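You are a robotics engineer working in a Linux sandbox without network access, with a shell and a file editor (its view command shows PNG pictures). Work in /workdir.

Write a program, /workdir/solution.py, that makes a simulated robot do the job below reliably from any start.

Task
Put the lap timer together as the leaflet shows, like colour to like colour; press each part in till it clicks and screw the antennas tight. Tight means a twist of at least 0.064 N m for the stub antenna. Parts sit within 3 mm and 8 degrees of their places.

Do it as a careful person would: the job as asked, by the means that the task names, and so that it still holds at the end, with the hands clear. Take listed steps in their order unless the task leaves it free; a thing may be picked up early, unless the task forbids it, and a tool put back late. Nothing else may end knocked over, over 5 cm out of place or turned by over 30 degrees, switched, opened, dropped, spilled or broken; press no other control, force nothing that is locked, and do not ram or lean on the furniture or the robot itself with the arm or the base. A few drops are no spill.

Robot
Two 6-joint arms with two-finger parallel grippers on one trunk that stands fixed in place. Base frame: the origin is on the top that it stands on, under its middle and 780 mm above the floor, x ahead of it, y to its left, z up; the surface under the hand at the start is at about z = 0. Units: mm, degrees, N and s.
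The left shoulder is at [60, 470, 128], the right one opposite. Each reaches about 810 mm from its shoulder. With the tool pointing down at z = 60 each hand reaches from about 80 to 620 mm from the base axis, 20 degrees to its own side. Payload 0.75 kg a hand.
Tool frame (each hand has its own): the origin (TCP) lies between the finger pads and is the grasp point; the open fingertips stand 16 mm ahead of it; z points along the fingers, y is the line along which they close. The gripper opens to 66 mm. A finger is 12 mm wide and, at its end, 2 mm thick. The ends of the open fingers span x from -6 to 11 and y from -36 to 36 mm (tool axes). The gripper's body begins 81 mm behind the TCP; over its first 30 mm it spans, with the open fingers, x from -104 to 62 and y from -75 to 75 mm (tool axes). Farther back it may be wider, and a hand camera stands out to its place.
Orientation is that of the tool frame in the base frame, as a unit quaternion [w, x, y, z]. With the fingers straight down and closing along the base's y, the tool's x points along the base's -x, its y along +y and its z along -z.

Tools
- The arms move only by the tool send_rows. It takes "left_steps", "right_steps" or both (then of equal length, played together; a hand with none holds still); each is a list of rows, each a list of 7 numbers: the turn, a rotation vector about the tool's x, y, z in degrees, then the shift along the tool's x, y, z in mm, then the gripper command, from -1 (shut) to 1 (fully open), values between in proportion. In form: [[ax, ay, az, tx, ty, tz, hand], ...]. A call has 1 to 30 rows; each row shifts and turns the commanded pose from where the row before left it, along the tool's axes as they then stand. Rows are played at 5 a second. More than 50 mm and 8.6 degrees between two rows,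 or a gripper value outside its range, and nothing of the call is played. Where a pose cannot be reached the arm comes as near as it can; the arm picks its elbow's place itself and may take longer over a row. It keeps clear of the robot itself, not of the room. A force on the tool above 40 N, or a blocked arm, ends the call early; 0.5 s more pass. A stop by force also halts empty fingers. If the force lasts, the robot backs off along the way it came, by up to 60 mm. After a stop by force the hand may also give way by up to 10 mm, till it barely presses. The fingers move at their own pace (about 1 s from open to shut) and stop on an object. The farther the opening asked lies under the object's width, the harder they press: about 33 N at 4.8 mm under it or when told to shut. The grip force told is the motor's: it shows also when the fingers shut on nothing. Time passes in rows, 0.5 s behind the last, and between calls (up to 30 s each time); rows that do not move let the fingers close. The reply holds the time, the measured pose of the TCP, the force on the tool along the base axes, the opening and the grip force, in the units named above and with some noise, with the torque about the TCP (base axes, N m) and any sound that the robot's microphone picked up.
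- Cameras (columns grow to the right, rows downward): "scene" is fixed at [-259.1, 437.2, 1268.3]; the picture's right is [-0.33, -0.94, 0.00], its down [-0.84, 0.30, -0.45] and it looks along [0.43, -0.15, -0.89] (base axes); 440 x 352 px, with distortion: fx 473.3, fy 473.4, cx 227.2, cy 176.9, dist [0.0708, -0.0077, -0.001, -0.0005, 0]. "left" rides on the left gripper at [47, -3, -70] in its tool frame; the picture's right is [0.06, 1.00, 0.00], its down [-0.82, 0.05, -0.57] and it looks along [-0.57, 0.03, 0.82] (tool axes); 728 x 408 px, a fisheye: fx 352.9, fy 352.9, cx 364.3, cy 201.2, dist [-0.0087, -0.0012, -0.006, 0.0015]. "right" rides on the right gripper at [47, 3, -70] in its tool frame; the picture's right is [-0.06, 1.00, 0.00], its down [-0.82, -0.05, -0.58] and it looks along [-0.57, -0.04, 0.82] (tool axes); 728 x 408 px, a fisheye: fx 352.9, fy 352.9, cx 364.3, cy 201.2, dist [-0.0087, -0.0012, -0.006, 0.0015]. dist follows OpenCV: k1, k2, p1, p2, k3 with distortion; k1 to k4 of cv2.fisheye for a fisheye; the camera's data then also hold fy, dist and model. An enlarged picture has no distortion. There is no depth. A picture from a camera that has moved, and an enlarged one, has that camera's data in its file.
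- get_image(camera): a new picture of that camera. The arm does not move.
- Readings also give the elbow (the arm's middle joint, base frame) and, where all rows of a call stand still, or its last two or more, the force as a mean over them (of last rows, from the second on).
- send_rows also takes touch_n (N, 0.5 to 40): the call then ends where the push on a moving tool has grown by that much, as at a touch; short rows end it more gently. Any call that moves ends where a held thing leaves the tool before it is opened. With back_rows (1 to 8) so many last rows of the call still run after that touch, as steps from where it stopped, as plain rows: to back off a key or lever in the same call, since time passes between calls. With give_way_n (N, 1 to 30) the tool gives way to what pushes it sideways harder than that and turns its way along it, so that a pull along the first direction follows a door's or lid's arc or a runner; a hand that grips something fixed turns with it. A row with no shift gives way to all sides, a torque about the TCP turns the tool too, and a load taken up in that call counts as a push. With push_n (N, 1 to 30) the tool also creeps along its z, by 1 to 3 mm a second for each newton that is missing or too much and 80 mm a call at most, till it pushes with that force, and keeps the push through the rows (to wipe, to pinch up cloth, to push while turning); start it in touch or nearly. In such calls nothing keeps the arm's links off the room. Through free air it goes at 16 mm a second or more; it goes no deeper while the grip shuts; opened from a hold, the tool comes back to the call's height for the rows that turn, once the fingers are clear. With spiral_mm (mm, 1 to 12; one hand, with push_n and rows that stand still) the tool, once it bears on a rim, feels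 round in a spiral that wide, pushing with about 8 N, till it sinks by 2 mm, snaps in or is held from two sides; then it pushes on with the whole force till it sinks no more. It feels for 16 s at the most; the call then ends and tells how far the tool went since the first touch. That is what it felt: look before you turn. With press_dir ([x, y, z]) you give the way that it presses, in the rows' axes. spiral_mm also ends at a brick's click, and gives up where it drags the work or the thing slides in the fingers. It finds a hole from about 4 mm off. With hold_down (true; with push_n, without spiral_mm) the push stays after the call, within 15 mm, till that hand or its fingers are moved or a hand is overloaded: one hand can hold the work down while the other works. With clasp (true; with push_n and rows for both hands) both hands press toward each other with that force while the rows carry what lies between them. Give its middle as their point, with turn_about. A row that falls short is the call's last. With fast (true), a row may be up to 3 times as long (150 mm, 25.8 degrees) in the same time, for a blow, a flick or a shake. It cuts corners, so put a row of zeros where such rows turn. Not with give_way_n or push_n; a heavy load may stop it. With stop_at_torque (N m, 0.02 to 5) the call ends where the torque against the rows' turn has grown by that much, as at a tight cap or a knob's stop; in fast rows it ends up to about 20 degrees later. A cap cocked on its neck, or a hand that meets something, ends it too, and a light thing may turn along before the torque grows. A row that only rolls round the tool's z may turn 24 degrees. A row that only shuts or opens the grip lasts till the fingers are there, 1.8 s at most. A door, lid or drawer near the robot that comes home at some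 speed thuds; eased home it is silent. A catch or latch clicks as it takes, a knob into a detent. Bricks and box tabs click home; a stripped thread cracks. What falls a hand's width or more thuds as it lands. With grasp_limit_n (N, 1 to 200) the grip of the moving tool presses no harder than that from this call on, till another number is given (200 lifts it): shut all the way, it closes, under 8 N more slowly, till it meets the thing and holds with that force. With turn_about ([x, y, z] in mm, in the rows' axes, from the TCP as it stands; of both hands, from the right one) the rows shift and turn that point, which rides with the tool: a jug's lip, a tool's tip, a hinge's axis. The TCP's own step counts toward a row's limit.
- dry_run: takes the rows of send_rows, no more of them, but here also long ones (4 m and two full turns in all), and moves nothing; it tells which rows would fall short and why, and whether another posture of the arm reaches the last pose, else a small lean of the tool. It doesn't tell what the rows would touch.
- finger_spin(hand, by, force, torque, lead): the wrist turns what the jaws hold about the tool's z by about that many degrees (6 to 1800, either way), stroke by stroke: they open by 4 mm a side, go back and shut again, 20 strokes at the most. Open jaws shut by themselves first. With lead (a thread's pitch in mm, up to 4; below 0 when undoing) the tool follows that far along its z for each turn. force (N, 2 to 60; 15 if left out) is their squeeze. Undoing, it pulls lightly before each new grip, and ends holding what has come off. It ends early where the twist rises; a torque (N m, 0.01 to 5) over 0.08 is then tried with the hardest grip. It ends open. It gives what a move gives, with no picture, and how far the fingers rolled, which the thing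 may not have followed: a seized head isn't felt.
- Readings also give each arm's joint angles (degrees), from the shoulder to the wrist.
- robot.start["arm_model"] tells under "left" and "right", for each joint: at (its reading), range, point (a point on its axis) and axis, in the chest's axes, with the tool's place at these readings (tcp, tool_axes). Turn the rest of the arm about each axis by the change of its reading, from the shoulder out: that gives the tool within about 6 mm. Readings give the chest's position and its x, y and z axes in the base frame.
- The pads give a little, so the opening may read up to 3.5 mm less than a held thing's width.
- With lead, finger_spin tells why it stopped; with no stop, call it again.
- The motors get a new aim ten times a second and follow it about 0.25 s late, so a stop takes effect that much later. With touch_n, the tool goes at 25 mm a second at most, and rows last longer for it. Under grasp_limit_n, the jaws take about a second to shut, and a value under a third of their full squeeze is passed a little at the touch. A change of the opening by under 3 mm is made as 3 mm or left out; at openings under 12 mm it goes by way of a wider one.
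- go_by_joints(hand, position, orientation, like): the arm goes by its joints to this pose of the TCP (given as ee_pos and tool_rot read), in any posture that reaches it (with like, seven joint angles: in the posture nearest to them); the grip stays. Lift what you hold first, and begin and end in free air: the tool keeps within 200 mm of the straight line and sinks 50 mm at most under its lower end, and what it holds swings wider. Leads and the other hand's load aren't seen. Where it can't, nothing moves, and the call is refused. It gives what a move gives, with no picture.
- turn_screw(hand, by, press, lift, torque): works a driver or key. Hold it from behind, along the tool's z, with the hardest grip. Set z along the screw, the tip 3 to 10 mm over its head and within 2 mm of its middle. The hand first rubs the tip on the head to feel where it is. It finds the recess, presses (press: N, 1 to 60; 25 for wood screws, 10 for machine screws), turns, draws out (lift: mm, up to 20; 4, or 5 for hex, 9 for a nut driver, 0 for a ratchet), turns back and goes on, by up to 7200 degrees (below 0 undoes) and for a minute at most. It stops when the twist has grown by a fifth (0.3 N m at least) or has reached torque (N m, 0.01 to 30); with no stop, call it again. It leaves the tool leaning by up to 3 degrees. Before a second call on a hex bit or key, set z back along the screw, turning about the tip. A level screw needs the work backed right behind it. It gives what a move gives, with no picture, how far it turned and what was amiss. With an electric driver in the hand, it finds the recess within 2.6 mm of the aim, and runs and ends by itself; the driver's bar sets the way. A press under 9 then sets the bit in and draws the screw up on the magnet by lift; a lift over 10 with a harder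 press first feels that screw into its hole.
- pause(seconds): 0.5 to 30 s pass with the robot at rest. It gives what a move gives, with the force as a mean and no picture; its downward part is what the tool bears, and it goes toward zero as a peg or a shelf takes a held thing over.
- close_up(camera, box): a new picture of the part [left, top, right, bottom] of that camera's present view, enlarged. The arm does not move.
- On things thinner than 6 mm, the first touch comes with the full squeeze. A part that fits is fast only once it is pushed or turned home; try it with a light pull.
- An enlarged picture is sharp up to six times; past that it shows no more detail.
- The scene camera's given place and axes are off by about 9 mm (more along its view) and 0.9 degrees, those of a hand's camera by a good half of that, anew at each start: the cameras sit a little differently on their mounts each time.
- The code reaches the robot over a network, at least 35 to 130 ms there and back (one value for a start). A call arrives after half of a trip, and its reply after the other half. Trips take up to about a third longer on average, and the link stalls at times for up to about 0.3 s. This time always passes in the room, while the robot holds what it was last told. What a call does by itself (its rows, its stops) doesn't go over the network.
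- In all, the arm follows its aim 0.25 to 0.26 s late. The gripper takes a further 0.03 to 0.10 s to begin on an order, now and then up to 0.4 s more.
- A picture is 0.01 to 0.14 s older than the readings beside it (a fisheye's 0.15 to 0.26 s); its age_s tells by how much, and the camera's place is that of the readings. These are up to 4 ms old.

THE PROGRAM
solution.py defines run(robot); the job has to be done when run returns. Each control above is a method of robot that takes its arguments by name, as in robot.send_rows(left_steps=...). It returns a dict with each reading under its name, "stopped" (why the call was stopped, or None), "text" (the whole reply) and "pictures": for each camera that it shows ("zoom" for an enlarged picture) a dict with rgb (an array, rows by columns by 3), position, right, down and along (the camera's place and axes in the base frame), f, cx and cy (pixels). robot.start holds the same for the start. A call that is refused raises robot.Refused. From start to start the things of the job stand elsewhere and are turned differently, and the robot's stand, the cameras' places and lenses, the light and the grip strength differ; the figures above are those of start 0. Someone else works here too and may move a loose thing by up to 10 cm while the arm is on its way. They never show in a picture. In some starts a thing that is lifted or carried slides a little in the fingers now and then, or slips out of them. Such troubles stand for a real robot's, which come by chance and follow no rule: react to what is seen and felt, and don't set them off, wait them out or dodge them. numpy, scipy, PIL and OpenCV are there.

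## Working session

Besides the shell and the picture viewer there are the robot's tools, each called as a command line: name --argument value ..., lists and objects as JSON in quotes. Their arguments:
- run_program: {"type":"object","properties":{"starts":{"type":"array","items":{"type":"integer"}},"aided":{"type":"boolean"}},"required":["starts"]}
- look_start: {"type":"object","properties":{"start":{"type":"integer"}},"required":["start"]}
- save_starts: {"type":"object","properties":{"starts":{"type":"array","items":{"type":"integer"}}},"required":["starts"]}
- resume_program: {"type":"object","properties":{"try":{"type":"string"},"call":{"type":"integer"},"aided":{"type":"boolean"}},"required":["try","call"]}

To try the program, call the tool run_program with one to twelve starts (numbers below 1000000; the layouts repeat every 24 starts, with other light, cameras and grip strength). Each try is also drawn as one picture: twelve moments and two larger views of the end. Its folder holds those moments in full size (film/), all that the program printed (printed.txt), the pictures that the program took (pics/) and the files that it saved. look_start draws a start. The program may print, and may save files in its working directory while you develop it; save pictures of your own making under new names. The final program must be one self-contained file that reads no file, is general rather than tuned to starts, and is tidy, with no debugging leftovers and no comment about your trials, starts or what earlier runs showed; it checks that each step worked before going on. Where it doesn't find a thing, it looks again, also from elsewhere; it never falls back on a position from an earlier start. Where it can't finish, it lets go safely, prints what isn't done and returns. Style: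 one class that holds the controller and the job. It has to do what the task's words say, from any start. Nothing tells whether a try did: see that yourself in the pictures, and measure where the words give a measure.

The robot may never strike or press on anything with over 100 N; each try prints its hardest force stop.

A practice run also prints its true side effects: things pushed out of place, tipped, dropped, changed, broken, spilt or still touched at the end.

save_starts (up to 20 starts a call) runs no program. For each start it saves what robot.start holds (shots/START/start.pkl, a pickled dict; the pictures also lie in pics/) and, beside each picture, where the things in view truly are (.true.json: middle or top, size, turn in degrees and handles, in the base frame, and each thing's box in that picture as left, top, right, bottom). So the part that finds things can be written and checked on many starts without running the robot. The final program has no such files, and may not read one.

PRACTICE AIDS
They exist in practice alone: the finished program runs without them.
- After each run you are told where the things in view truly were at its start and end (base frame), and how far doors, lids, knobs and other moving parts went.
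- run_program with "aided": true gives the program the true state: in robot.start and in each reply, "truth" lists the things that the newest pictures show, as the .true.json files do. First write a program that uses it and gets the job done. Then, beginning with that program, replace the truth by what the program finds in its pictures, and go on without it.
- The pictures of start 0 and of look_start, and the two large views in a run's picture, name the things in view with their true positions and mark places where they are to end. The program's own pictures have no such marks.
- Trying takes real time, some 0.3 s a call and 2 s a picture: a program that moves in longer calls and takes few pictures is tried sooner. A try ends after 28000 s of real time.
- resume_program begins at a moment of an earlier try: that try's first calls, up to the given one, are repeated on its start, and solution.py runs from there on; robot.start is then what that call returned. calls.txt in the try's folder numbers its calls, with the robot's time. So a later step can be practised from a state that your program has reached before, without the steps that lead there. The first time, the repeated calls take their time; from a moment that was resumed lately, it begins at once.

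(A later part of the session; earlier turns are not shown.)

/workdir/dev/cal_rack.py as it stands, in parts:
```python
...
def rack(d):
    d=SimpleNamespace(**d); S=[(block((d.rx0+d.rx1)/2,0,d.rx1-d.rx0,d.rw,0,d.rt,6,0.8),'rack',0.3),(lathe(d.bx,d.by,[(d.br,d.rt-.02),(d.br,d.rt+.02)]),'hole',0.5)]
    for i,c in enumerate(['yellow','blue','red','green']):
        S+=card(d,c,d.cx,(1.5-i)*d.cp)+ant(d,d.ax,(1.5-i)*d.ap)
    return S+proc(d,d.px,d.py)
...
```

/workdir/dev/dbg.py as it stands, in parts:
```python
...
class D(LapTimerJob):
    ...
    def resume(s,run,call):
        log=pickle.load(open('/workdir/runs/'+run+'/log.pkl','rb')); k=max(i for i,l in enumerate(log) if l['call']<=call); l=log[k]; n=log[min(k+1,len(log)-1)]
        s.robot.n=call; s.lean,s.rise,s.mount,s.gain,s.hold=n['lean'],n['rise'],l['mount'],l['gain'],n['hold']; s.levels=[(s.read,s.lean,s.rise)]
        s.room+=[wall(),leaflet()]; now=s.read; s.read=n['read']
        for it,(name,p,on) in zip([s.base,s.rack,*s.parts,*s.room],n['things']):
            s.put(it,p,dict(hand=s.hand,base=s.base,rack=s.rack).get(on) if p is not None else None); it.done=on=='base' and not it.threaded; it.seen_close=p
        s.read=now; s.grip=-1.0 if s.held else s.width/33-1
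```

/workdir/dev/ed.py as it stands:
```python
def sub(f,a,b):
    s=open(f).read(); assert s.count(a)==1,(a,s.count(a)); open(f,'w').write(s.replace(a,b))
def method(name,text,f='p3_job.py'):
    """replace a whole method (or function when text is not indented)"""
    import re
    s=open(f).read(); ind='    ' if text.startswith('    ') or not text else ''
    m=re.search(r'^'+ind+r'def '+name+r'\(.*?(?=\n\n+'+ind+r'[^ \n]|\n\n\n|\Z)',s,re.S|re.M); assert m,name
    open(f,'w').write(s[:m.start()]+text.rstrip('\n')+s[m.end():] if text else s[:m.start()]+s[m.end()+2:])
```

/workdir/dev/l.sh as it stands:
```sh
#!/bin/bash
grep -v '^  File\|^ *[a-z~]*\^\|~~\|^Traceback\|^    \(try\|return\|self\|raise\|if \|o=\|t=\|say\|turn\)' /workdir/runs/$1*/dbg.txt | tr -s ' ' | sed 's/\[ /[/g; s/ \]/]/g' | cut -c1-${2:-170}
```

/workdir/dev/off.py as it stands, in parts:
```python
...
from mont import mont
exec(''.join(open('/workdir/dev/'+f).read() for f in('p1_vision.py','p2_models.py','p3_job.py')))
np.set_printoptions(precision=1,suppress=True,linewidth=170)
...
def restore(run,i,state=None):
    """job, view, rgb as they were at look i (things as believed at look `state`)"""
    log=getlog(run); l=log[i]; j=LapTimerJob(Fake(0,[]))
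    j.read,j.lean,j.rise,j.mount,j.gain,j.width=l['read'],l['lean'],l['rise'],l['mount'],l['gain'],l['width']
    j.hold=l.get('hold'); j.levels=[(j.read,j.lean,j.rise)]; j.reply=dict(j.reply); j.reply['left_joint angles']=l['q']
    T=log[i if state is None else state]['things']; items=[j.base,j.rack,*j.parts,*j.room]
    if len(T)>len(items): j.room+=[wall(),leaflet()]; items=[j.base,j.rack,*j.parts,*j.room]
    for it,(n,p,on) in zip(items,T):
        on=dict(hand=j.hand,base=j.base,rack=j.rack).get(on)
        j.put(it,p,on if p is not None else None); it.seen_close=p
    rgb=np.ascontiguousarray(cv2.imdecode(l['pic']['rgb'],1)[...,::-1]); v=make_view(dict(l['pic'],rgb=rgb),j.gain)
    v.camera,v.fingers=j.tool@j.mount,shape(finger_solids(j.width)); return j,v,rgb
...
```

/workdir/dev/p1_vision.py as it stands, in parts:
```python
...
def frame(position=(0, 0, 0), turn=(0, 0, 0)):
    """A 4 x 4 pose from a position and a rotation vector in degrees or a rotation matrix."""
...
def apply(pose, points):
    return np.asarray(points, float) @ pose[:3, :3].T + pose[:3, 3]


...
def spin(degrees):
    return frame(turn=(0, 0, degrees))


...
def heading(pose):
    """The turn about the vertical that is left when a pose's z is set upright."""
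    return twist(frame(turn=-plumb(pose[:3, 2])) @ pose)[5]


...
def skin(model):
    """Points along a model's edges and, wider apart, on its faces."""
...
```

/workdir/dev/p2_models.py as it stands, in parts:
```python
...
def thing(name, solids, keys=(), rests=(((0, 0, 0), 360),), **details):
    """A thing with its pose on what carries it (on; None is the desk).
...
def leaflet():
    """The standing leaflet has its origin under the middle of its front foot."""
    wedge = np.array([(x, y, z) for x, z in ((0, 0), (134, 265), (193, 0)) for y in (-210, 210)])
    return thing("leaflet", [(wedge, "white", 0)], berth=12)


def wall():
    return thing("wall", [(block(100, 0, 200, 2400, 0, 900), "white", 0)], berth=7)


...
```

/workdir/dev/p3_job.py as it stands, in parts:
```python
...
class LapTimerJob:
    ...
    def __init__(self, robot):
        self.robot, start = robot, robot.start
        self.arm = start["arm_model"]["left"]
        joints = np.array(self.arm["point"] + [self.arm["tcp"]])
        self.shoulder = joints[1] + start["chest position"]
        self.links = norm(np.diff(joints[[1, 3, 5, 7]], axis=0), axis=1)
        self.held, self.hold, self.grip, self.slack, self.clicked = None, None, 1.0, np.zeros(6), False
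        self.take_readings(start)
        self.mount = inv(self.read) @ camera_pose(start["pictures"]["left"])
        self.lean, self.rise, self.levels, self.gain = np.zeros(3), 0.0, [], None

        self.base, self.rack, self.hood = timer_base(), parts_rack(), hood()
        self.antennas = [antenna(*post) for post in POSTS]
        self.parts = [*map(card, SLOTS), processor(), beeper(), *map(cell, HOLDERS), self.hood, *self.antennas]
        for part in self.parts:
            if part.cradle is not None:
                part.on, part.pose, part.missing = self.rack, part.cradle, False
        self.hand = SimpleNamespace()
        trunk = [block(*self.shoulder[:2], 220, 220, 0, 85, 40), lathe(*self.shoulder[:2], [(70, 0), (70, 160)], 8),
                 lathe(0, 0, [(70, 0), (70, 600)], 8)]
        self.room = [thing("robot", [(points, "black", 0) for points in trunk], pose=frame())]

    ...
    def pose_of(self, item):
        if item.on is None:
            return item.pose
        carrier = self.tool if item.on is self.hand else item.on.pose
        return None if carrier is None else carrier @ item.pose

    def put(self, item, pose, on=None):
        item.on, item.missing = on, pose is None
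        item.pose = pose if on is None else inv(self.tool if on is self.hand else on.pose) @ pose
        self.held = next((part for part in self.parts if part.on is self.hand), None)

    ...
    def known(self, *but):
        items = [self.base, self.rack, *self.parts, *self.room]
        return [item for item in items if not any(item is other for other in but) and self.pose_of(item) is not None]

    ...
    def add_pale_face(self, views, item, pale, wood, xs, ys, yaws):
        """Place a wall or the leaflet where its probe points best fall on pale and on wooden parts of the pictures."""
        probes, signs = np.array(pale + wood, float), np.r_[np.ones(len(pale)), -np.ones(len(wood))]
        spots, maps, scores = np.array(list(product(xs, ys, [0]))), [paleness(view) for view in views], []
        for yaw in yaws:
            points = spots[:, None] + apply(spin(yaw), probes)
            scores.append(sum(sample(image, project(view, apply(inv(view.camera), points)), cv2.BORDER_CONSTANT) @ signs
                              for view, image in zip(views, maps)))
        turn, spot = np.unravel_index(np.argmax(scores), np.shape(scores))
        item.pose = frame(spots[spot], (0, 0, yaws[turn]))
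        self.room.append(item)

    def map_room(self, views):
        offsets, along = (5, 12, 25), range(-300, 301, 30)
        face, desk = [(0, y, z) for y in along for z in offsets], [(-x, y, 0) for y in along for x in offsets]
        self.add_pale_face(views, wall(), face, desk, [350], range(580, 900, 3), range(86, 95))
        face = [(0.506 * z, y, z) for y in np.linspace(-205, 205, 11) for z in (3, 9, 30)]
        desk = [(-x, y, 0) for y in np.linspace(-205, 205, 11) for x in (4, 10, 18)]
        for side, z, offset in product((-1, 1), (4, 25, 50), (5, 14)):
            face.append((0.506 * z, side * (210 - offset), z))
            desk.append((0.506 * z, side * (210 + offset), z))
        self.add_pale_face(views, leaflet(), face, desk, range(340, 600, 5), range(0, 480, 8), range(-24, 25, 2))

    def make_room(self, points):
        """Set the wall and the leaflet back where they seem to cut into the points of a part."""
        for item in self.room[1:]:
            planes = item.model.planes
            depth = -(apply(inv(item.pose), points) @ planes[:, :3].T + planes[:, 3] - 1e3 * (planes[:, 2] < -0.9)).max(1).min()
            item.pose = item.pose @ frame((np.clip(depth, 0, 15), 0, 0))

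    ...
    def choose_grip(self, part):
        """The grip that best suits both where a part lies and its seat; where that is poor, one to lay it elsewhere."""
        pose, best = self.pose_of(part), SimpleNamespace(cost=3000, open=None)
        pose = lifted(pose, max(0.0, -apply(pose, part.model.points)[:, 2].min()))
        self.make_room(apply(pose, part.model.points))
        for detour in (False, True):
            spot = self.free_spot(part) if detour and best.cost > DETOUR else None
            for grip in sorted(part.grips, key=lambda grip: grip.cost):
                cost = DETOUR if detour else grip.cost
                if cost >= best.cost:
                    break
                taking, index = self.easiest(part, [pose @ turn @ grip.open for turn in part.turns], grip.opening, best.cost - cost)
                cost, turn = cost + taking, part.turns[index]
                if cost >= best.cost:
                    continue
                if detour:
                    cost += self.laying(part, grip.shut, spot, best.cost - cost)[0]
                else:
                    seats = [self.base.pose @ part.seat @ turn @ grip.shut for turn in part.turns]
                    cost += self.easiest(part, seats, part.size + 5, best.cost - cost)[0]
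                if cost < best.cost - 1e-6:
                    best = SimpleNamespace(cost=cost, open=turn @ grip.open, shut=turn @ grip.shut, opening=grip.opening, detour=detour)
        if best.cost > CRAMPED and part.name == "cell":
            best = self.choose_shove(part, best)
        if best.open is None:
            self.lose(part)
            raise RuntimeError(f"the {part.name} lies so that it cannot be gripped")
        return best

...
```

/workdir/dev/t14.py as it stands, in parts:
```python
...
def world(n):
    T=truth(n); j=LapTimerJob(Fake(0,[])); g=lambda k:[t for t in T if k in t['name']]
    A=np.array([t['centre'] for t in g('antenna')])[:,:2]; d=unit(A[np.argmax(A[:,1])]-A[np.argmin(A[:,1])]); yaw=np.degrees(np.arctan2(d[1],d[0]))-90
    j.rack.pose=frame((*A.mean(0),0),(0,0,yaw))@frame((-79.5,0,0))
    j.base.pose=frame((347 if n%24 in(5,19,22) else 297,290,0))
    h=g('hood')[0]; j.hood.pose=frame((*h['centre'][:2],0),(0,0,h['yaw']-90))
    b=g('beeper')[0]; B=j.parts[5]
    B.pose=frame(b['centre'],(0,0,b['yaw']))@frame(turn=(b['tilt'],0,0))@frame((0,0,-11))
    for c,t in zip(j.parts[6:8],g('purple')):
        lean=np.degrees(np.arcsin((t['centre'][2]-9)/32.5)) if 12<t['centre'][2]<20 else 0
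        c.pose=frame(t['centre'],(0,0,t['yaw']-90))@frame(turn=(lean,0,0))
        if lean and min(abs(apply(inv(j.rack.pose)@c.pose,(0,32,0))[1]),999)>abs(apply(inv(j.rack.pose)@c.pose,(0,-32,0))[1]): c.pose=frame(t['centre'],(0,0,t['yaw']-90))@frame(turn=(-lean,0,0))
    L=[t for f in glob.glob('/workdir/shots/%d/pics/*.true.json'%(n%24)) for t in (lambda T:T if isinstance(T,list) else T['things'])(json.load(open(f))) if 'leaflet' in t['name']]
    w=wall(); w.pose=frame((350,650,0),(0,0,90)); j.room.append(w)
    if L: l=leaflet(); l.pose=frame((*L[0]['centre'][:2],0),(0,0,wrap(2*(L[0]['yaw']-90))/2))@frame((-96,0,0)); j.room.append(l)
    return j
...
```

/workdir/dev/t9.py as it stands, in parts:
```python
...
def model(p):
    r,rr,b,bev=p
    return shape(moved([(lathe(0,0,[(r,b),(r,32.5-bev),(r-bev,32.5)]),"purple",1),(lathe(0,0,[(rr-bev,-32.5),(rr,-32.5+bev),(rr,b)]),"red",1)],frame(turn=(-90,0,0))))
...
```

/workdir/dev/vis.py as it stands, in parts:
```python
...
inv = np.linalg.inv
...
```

```bash
cd /workdir/dev && cat > e.py <<'E'
from ed import *
method('make_room','')
sub('p3_job.py','''        self.make_room(apply(pose, part.model.points))
''','''        overlap = apply(inv(self.wall.pose) @ pose, part.model.points)[:, 0].max()
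        self.wall.pose = self.wall.pose @ frame((np.clip(overlap, 0, 15), 0, 0))
''')
sub('p3_job.py','''        self.room = [thing("robot", [(points, "black", 0) for points in trunk], pose=frame())]''','''        self.wall, self.leaflet = wall(), leaflet()
        self.room = [thing("robot", [(points, "black", 0) for points in trunk], pose=frame()), self.wall, self.leaflet]''')
sub('p3_job.py','''        self.room.append(item)
''','')
sub('p3_job.py','views, wall(), face','views, self.wall, face')
sub('p3_job.py','views, leaflet(), face','views, self.leaflet, face')
sub('dbg.py',"s.room+=[wall(),leaflet()]; now","now")
sub('off.py',"    if len(T)>len(items): j.room+=[wall(),leaflet()]; items=[j.base,j.rack,*j.parts,*j.room]\n","")
sub('t14.py',"w=wall(); w.pose=frame((350,650,0),(0,0,90)); j.room.append(w)","j.wall.pose=frame((350,640,0),(0,0,90))")
sub('t14.py',"if L: l=leaflet(); l.pose=","if L: j.leaflet.pose=")
sub('t14.py',"; j.room.append(l)","")
E
python3 e.py; cat > t35.py <<'E'
from t14 import *
rng=np.random.default_rng(int(sys.argv[1]))
def dist(j,p,pose):
    P=apply(pose,skin(p.model)); best=99
    for it in j.known(p):
        Q=P[P[:,2]>15] if (it is j.rack and pose[2,3]>19) else P
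        d=np.maximum.reduceat(apply(inv(j.pose_of(it)),Q)@it.model.planes[:,:3].T+it.model.planes[:,3],it.model.first,axis=1).min()
        if not(it is j.rack and pose[2,3]>19): best=min(best,d)
    return best
for n in range(int(sys.argv[1]),24,2):
    j=world(n); out=[]
    for k,p in enumerate(j.parts[:9]):
        if k>=5:
            home=p.pose; cs=[]
            for m in range(4):
                for _ in range(200):
                    pose=home if m==0 else frame(home[:3,3]+apply(spin(rng.uniform(0,360)),(rng.uniform(30,100),0,0)),(spin(rng.uniform(-90,90))@home)[:3,:3])
                    on=np.abs(apply(inv(j.rack.pose),pose[:3,3])[:2]).max()<70
                    if m==0 or dist(j,p,pose)>(10 if k<8 else 2) and (on or home[2,3]<19) and norm(pose[:2,3]-j.shoulder[:2])<680: break
                else: continue
                j.put(p,pose)
                try: g=j.choose_grip(p); c='%.0f%s'%(g.cost,'S' if not g.opening else 'D' if g.detour else '')
                except RuntimeError: c='FAIL'; g=None
                cs.append(c+('' if g and g.cost<500 else '@%d,%d,%d'%(*pose[:2,3],heading(pose))))
            out.append(p.name[0]+' '+' '.join(cs))
        j.put(p,j.base.pose@p.seat,j.base)
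    print(n,' | '.join(out),flush=True)
E
export OMP_NUM_THREADS=1; (timeout 560 python3 t35.py 0 > a0.txt 2>&1 & timeout 560 python3 t35.py 1 > a1.txt 2>&1; wait); sort -n a0.txt a1.txt
```

```text
0 b 48 82 150 71 | c 41 11 31 65 | c 13 77 22 30 | h 260 23 7 7
1 b 44 7 21 71 | c 32 10 10 102D | c 10 15 12 47 | h 8 8 4 6
2 b 22 4 3 71 | c 29 11 104D 44 | c 16 15 15 14 | h 8 6 7 3
3 b 3 3 3 3 | c 18 30 17 16 | c 26 17 12 84 | h 3 3 3 4
4 b 21 3 256D 71 | c 39 12 33 12 | c 36 83 26 121 | h 3 3 3 7
5 b 3 4 3 3 | c 140 142D 143D 129D | c 7 11 36 5 | h 4 3 4 4
6 b 174D 167D 168D 177D | c 7 16 36 39 | c 53 32 130D 68 | h 14 4 8 3
7 b 3 19 3 3 | c 23 84 9 57 | c 10 11 5 5 | h 7 3 5 3
8 b 22 4 3 20 | c 41 35 23 56 | c 74 54 87 38 | h 8 9 9 11
9 b 3 20 20 3 | c 12 28 7 60 | c 205 28 77 29 | h 9 13 5 7
10 b 20 20 81 71 | c 6 36 14 40 | c 16 15 14 12 | h 10 5 5 19
11 b 214D 328D 180D 216D | c 46 30 10 92 | c 11 11 26 60 | h 10 3 6 9
12 b 19 3 3 69 | c 16 11 15 15 | c 38 62 23 57 | h 19 4 6 19
13 b 49 72 75 71 | c 217 16 7 16 | c 10 11 9 9 | h 3 3 3 5
14 b 20 83 136 74 | c 9 24 61 56 | c 23 132 24 24 | h 9 3 4 3
15 b 3 5 3 9 | c 49 82 75 60 | c 31 63 6 26 | h 3 3 5 3
16 b 85 30 69 3 | c 16 16 25 10 | c 6 51 11 23 | h 9 5 3 8
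17 b 22 41 12 14 | c 15 11 13 14 | c 28 88 10 16 | h 3 3 5 9
18 b 3 3 3 3 | c 10 8 27 25 | c 63 16 71 90 | h 5 3 3 20
19 b 21 19 24 69 | c 14 44 10 25 | c 12 5 4 10 | h 4 4 8 4
20 b 69 19 69 19 | c 15 13 15 15 | c 16 15 14 15 | h 3 3 5 8
21 b 3 20 3 3 | c 28 61 50 93 | c 32 59 44 70 | h 7 9 5 3
22 b 152 68 1110D@542,127,30 159 | c 10 10 46 22 | c 6 28 37 7 | h 3 4 4 7
23 b 23 4 4 71 | c 25 14 31 15 | c 7 6 5 4 | h 7 6 6 3
```

```bash
cd /workdir/runs; cat 03[3467]*/dbg.txt 04[24]*/dbg.txt | grep TROUBLE | sort | uniq -c | sort -rn; cd ../dev; for r in 0 3 7; do ./l.sh 046_start$r 110 | awk '/===== (red|green|proc)/{f=1} /===== (yell|blue|beep)/{f=0} f' | grep 'DROP\|truth\|seek [a-z ]*0\.[4-9]\|sight\|grip cost\|TROUBLE' | grep -v 'seek base\|seek rack' | awk '/DROP/{n=0} n++<9' | awk '/DROP/{f=1} f' | cut -c1-100; done | head -90
```

```text
     37 TROUBLE the arm met something on its way
     30 TROUBLE the beeper is not where it was
     24 TROUBLE the cell did not click
     19 TROUBLE the hand did not get to the cell
     13 TROUBLE the beeper did not go into its place
     13 TROUBLE the base was not found
     12 TROUBLE the hood did not go into its place
     10 TROUBLE the cell is not where it was
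      9 TROUBLE the rack is not where it was
      9 TROUBLE the hand did not get to the beeper
      8 TROUBLE the processor is not where it was
      7 TROUBLE the rack was not found
      7 TROUBLE the base is not where it was
      7 TROUBLE the antenna was not found
      4 TROUBLE the processor was not found
      4 TROUBLE the processor lies so that it cannot be gripped
      4 TROUBLE the hood did not click
      3 TROUBLE the cell slipped out of the fingers
      3 TROUBLE the beeper sticks in the mouth of its seat
      2 TROUBLE the hood sticks in the mouth of its seat
      2 TROUBLE the hand did not get to the antenna
      2 TROUBLE the beeper did not click
      2 TROUBLE the antenna is not where it was
      1 TROUBLE the yellow card did not click
      1 TROUBLE the red card did not click
      1 TROUBLE the cell was not found
      1 TROUBLE the cell cannot be fitted as it is held
      1 TROUBLE the beeper lies so that it cannot be gripped
      1 TROUBLE the antenna did not go into its place
DROP at 0.60 [273.7 233.3 82.4 0.8 1.1 -2.4]
 truth [([239.0, 189.0, 5.0], 79.0, 90, [0.0, 9.0])]
TROUBLE the red card slipped out of the fingers
 p8 seek red card 0.61 [317.1 349.6 14.5 19.3 -13.3 -1.6] 2s
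 grip cost 19 tool [308.2 335.6 54.2 19.3 -13.3 -1.6] open 42 0.0s
 p9 sight 0.04/188 0.62/165 [16.9 52.5 14.4 14.8 -23.7 3.9]
 p10 sight 0.02/257 0.63/164 [19.6 52.3 15.8 14.4 -45.5 6.1]
 p11 sight 0.04/329 0.62/196 [17.5 51.6 14.4 13.3 -67.5 9.1]
 p12 sight 0.00/158 0.25/121 None
DROP at 0.39 [246. 112.3 83.2 -0. 0.5 -3.]
 truth [([204.0, 126.0, 26.0], -96.0, 90, [13.0, 39.0])]
TROUBLE the green card slipped out of the fingers
 p37 seek green card 0.83 [220.5 120.3 26.9 45.9 -97.6 -97.9] 1s
TROUBLE the green card lies so that it cannot be gripped
 p38 seek green card 0.92 [220.8 119.2 26.8 43.6 -98.9 -97.3] 1s
TROUBLE the green card lies so that it cannot be gripped
 p39 seek green card 0.95 [220.5 119.6 26.6 44.3 -99. -96.8] 1s
TROUBLE the green card lies so that it cannot be gripped
DROP at 0.05 [256.4 120.9 56.5 -0. 0.8 -3.6]
 truth [([234.0, 116.0, 18.0], -88.0, 90, [13.0, 22.0])]
TROUBLE the processor slipped out of the fingers
 p59 seek processor 0.75 [254.4 122. 25.5 -1.1 -88.5 0.1] 1s
TROUBLE the processor lies so that it cannot be gripped
 p60 seek processor 0.85 [254.2 123.1 25.2 -0.7 -88.6 0.2] 1s
TROUBLE the processor lies so that it cannot be gripped
 p61 seek processor 0.84 [254. 122.9 25.1 -0.5 -88.6 0.6] 1s
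TROUBLE the processor lies so that it cannot be gripped
DROP at 0.31 [232.4 134.8 92.9 -0.5 -0.4 -1.1]
 truth [([33.0, 245.0, 5.0], 163.0, 90, [0.0, 9.0])]
TROUBLE the red card slipped out of the fingers
 p9 seek red card 0.68 [42.1 269.7 7.8 81.1 63. -82.8] 1s
TROUBLE the red card lies so that it cannot be gripped
 p10 seek red card 0.75 [39.6 268.8 7.1 82.4 59.5 -84.] 1s
TROUBLE the red card lies so that it cannot be gripped
 p11 seek red card 0.70 [39.7 269.3 7.3 82. 59.7 -83.9] 1s
TROUBLE the red card lies so that it cannot be gripped
DROP at 0.53 [255.4 142.7 81.3 -0.2 0.3 -1.4]
 truth [([277.0, 184.0, 5.0], 70.0, 90, [0.0, 9.0])]
TROUBLE the green card slipped out of the fingers
 p24 seek green card 0.44 [258.4 191.7 6.6 9.7 89.2 -9.7] 1s
 p25 seek green card 0.46 [315.1 271.9 14.9 19.4 -10.9 0.8] 1s
 p26 seek green card 0.65 [316.8 277.3 14.9 19.1 -13.4 -0.] 1s
 grip cost 24 tool [304.8 261.3 54.6 19.1 -13.4 -0.1] open 42 0.1s
 p27 sight 0.18/193 0.56/154 None
TROUBLE the green card is not where it was
DROP at 0.27 [251. 164.4 74. -0.1 1.8 -1.2]
 truth [([169.0, 199.0, 5.0], 77.0, 90, [0.0, 9.0])]
TROUBLE the processor slipped out of the fingers
 p53 seek processor 0.75 [195.9 197.4 12. -10.7 -88.4 -10.4] 1s
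TROUBLE the processor lies so that it cannot be gripped
 p54 seek processor 0.74 [153.5 207.4 10.4 119. -13.6 120.9] 1s
 grip cost 2873 tool [190.1 198.8 18.1 62.8 -6.9 155.1] open 66 2.7s
 p56 seek processor 0.45 [244.5 107.9 7.6 -0.4 -1.1 -0.8] 0s
TROUBLE the processor is not where it was
DROP at 0.25 [194.5 137.2 72.2 -0.2 0.4 -3.2]
 truth [([183.0, 134.0, 21.0], -94.0, 71, [10.0, 31.0])]
TROUBLE the red card slipped out of the fingers
 p8 seek red card 0.62 [203.8 135.8 19.8 -125.9 0.9 127.4] 2s
TROUBLE the red card lies so that it cannot be gripped
 p9 seek red card 0.61 [203.8 135.8 19.9 -126. 0.6 127.8] 1s
TROUBLE the red card lies so that it cannot be gripped
 p10 seek red card 0.60 [203.7 136.5 20.1 126.4 0.4 -128.1] 1s
TROUBLE the red card lies so that it cannot be gripped
DROP at 0.81 [282.3 221.4 92.6 -1. 1.4 -2.9]
 truth [([290.0, 120.0, 18.0], 111.0, 90, [13.0, 22.0])]
TROUBLE the green card slipped out of the fingers
 p24 seek green card 0.62 [316.7 271.1 15.6 -0.1 -22.6 0.5] 1s
 grip cost 31 tool [302.8 271.2 56. -0.1 -10.6 0.5] open 42 0.0s
 p25 sight 0.44/158 0.61/145 [30.6 -13.9 17.3 5.7 -34.8 0.5]
 p26 sight 0.23/204 0.48/169 None
TROUBLE the green card is not where it was
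 p27 seek green card 0.66 [272.6 114.9 18.6 -18.2 88.7 17.5] 1s
DROP at 0.22 [224.2 171.9 80.7 -0.3 -0.7 -3.]
 truth [([185.0, 183.0, 18.0], -105.0, 90, [13.0, 22.0])]
TROUBLE the processor slipped out of the fingers
 p50 seek processor 0.58 [203.8 179.5 23.3 -10.7 -89.1 -11.2] 1s
TROUBLE the processor lies so that it cannot be gripped
 p51 seek processor 0.73 [204.2 180.1 21.7 -10.7 -89.3 -10.9] 1s
TROUBLE the processor lies so that it cannot be gripped
 p52 seek processor 0.72 [204.2 180.6 20.5 -9.4 -89.5 -10.4] 1s
TROUBLE the processor lies so that it cannot be gripped
```

```bash
cd /workdir/dev; for r in 1 3 7; do ./l.sh 046_start$r 110 | awk '/===== ant/{f=1} f' | awk '/DROP/{f=1} /stroke/{f=0} f' | grep 'DROP\|truth\|seek ant\|grip cost\|TROUBLE\|GAVE' | sed 's/ open.*//' | awk '/DROP/{n=0} n++<15' | cut -c1-90; done | head -75
```

```text
DROP at 0.46 [341. 250.4 74.2 0.5 0.2 -5.5]
 truth [([415.0, 214.0, 8.0], 1.0, 90, [-3.0, 19.0]), ([319.0, 106.0, 39.0], -92.0, 0, [4.
TROUBLE the antenna slipped out of the fingers
 p149 seek antenna 0.60 [410.6 252. 7.3 67.4 68.7 -69.1] 2s
 grip cost 253 DETOUR tool [411.6 200.3 19.6 -1.2 1.1 91.1]
 p151 seek antenna 0.69 [419.8 254.5 3.8 72.3 69.2 -71.1] 1s
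 grip cost 251 DETOUR tool [417.2 202.3 13.6 1.4 -0.8 87.1]
 grip cost 246 DETOUR tool [304.2 483.3 9.9 -0.7 1.8 45.]
 p157 seek antenna 0.72 [336. 524.9 9.1 101.2 38.9 -98.] 1s
 grip cost 246 DETOUR tool [299. 488.2 19.8 -3.1 -1.7 45.5]
 grip cost 245 DETOUR tool [289.3 521.1 22.1 -0. 2.1 -0.2]
 p163 seek antenna 0.70 [340.9 523.3 10. 130.2 -1.4 -122.8] 0s
 grip cost 246 DETOUR tool [288.4 523.5 18. -1.4 -3.4 0.1]
 grip cost 259 DETOUR tool [289.1 519.7 28.5 0.2 1.8 0.2]
 p169 seek antenna 0.66 [342.7 517.8 7.9 128.9 -1.7 -124.9] 1s
DROP at 0.12 [324.8 46. 78.9 0.1 0.4 -4.8]
 truth [([315.0, 541.0, 8.0], -131.0, 90, [-1.0, 18.0]), ([352.0, 318.0, 63.0], -82.0, 0, 
TROUBLE the antenna slipped out of the fingers
 p205 seek antenna 0.64 [322.9 43. 11. -1.3 -2.1 0.5] 1s
 grip cost 1 tool [320.4 44.5 79. -0.4 -2.5 -44.5]
 p207 seek antenna 0.82 [319.1 46. 5.1 0.5 2. -2.] 1s
 grip cost 0 tool [321.5 45.3 73.1 -0.3 2.1 -47.]
DROP at 0.59 [357.6 267.8 73. 1.3 0.5 -0.9]
 truth [([416.0, 216.0, 8.0], -25.0, 90, [-1.0, 17.0]), ([353.0, 88.0, 39.0], -90.0, 0, [4
TROUBLE the antenna slipped out of the fingers
 p134 seek antenna 0.64 [429.6 250.6 7.1 85.5 53.5 -89.7] 2s
 grip cost 280 DETOUR tool [404.5 205.6 20.1 -14.8 -5.9 63.9]
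 p136 seek antenna 0.61 [432.1 249.5 4.8 89.2 57.5 -85.6] 1s
 grip cost 276 DETOUR tool [407.7 203.1 13.1 12. -13.1 -114.2]
TROUBLE the hand did not get to the antenna
 grip cost 263 DETOUR tool [408. 202.5 16. -16. -3.6 62.5]
 p141 seek antenna 0.71 [432. 248.6 6.2 90.2 54.5 -84.6] 3s
 grip cost 274 DETOUR tool [407.8 199. 14.7 7.8 -16.7 64.2]
 grip cost 246 DETOUR tool [304. 460. 18. 0. 2.1 0.1]
 p147 seek antenna 0.76 [354.4 461.3 7.8 129.6 -2.4 -123.2] 1s
 grip cost 246 DETOUR tool [301.9 461.8 16.1 -1.9 -2.9 -0.3]
 grip cost 246 DETOUR tool [318.6 497.8 17.7 0.7 1.6 -44.9]
DROP at 0.43 [357.9 95.7 84.4 0.3 0.7 -0.5]
 truth [([328.0, 434.0, 8.0], -44.0, 90, [-3.0, 19.0]), ([359.0, 314.0, 63.0], -102.0, 0, 
TROUBLE the antenna slipped out of the fingers
 p185 seek antenna 0.57 [361.5 95.6 12.4 -1.5 -1. -0.3] 1s
 grip cost 0 tool [360.3 97.3 80.3 -1. -1.5 -45.2]
 p187 seek antenna 0.84 [361.1 97.6 10.6 0.5 0.1 0.7] 1s
 grip cost 0 tool [361.2 97. 78.6 0.5 0.3 -44.3]
DROP at 0.05 [318.4 148.2 48.1 -0.2 0.3 -1.8]
 truth [([319.0, 173.0, 29.0], -74.0, 61, [4.0, 54.0]), ([316.0, 102.0, 39.0], -93.0, 0, [
TROUBLE the antenna slipped out of the fingers
 p128 seek antenna 0.65 [313.4 139.9 21.7 -61.6 70.9 64.7] 2s
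 grip cost 262 DETOUR tool [323.3 190.5 34.7 14.4 8.8 82.]
 p130 seek antenna 0.54 [322.5 137.9 23.8 -66.7 61.4 75.7] 2s
 p130 seek antenna 0.44 [323.9 137.9 21.3 -74.4 64. 76.3] 1s
TROUBLE the antenna is not where it was
 p131 seek antenna 0.71 [313.4 140.1 21.1 -61.8 71.6 63.9] 3s
 grip cost 267 DETOUR tool [323.7 190.7 33.3 13.7 9.2 81.4]
 p133 seek antenna 0.58 [322.2 138. 22.4 -66.1 62.5 75.1] 2s
 grip cost 252 DETOUR tool [319.4 188.1 39.9 5.5 5.9 -86.6]
TROUBLE the antenna is not where it was
 p135 seek antenna 0.71 [313.7 139.8 22.6 -61.8 70.2 65.2] 2s
 grip cost 261 DETOUR tool [323.1 190.4 35.9 14.5 8.4 82.6]
DROP at 0.66 [342.8 154.9 67.4 -0.8 0.8 -1.8]
 truth [([320.0, 175.0, 23.0], -47.0, 77, [5.0, 40.0]), ([357.0, 318.0, 63.0], -95.0, 0, [
TROUBLE the antenna slipped out of the fingers
 p171 seek antenna 0.73 [334.5 163.5 5.4 12.3 88.4 -12.5] 2s
 grip cost 246 DETOUR tool [384.4 149.4 17.2 -0.2 -0.9 -15.8]
 p173 seek antenna 0.91 [336.5 159.9 2.3 12.3 92. -12.] 1s
 grip cost 247 DETOUR tool [387.1 146. 10.9 0.2 2.6 -15.4]
 grip cost 246 DETOUR tool [391.9 438.2 15.5 -0.9 -1.7 -45.4]
 p180 seek antenna 0.71 [353.7 475.1 0.3 33. 82.5 -37.5] 1s
 grip cost 247 DETOUR tool [390. 438.9 14.2 -2.9 -2.4 -45.4]
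 grip cost 246 DETOUR tool [391.4 511. 9.4 0.7 -2. 44.9]
 p186 seek antenna 0.72 [353.5 471.7 -5.7 -35.2 83.9 35.5] 1s
 grip cost 246 DETOUR tool [389.9 508.6 6.2 0.2 -1. 45.3]
 grip cost 247 DETOUR tool [393.2 511.8 15.5 0.4 -3.1 45.2]
 p192 seek antenna 0.78 [354.2 472.1 -3.8 -35. 84.1 34.] 1s
```

```bash
cd /workdir/dev && ls && cat b.sh final.sh && wc -l p1_vision.py p2_models.py p3_job.py
```

```text
a0.txt
a1.txt
ana1.py
arm.py
axis.pkl
b.sh
base_cal.pkl
base_cal2.pkl
brief.sh
cal.py
cal_base.py
cal_base2.py
cal_f3.py
cal_f4.py
cal_fing.py
cal_fing2.py
cal_misc.py
cal_rack.py
ctl0.py
dbg.py
dbg0.py
dry.py
dry2.py
e.py
e1.py
e2.py
e3.py
e4.py
e5.py
e6.py
e7.py
e8.py
ed.py
final.sh
job0.py
l.sh
lib.py
mine.py
mine2.py
models.py
off.py
old
ortho.py
p1_vision.py
p2_models.py
p3_job.py
p3_v1.py
pecks.py
rack_cal.pkl
show.py
t.py
t10.py
t11.py
t12.py
t13.py
t14.py
t15.py
t16.py
t17.py
t18.py
t19.py
t2.py
t20.py
t21.py
t3.py
t30.py
t31.py
t32.py
t33.py
t34.py
t35.py
t4.py
t5.py
t6.py
t7.py
t8.py
t9.py
vis.py
x1.py
x2.py
x3.py
x4.py
x5.py
x6.py
x_head.py
#!/bin/bash
cd /workdir/dev; cat p1_vision.py p2_models.py p3_job.py dbg.py $1 > ../solution.py; python3 -m py_compile ../solution.py && echo built
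#!/bin/bash
cd /workdir/dev; (cat p1_vision.py p2_models.py p3_job.py; printf '\n\ndef run(robot):\n    LapTimerJob(robot).run()\n') > ../solution.py; python3 -m py_compile ../solution.py && echo built final; wc -l ../solution.py
  344 p1_vision.py
  175 p2_models.py
  902 p3_job.py
 1421 total
```

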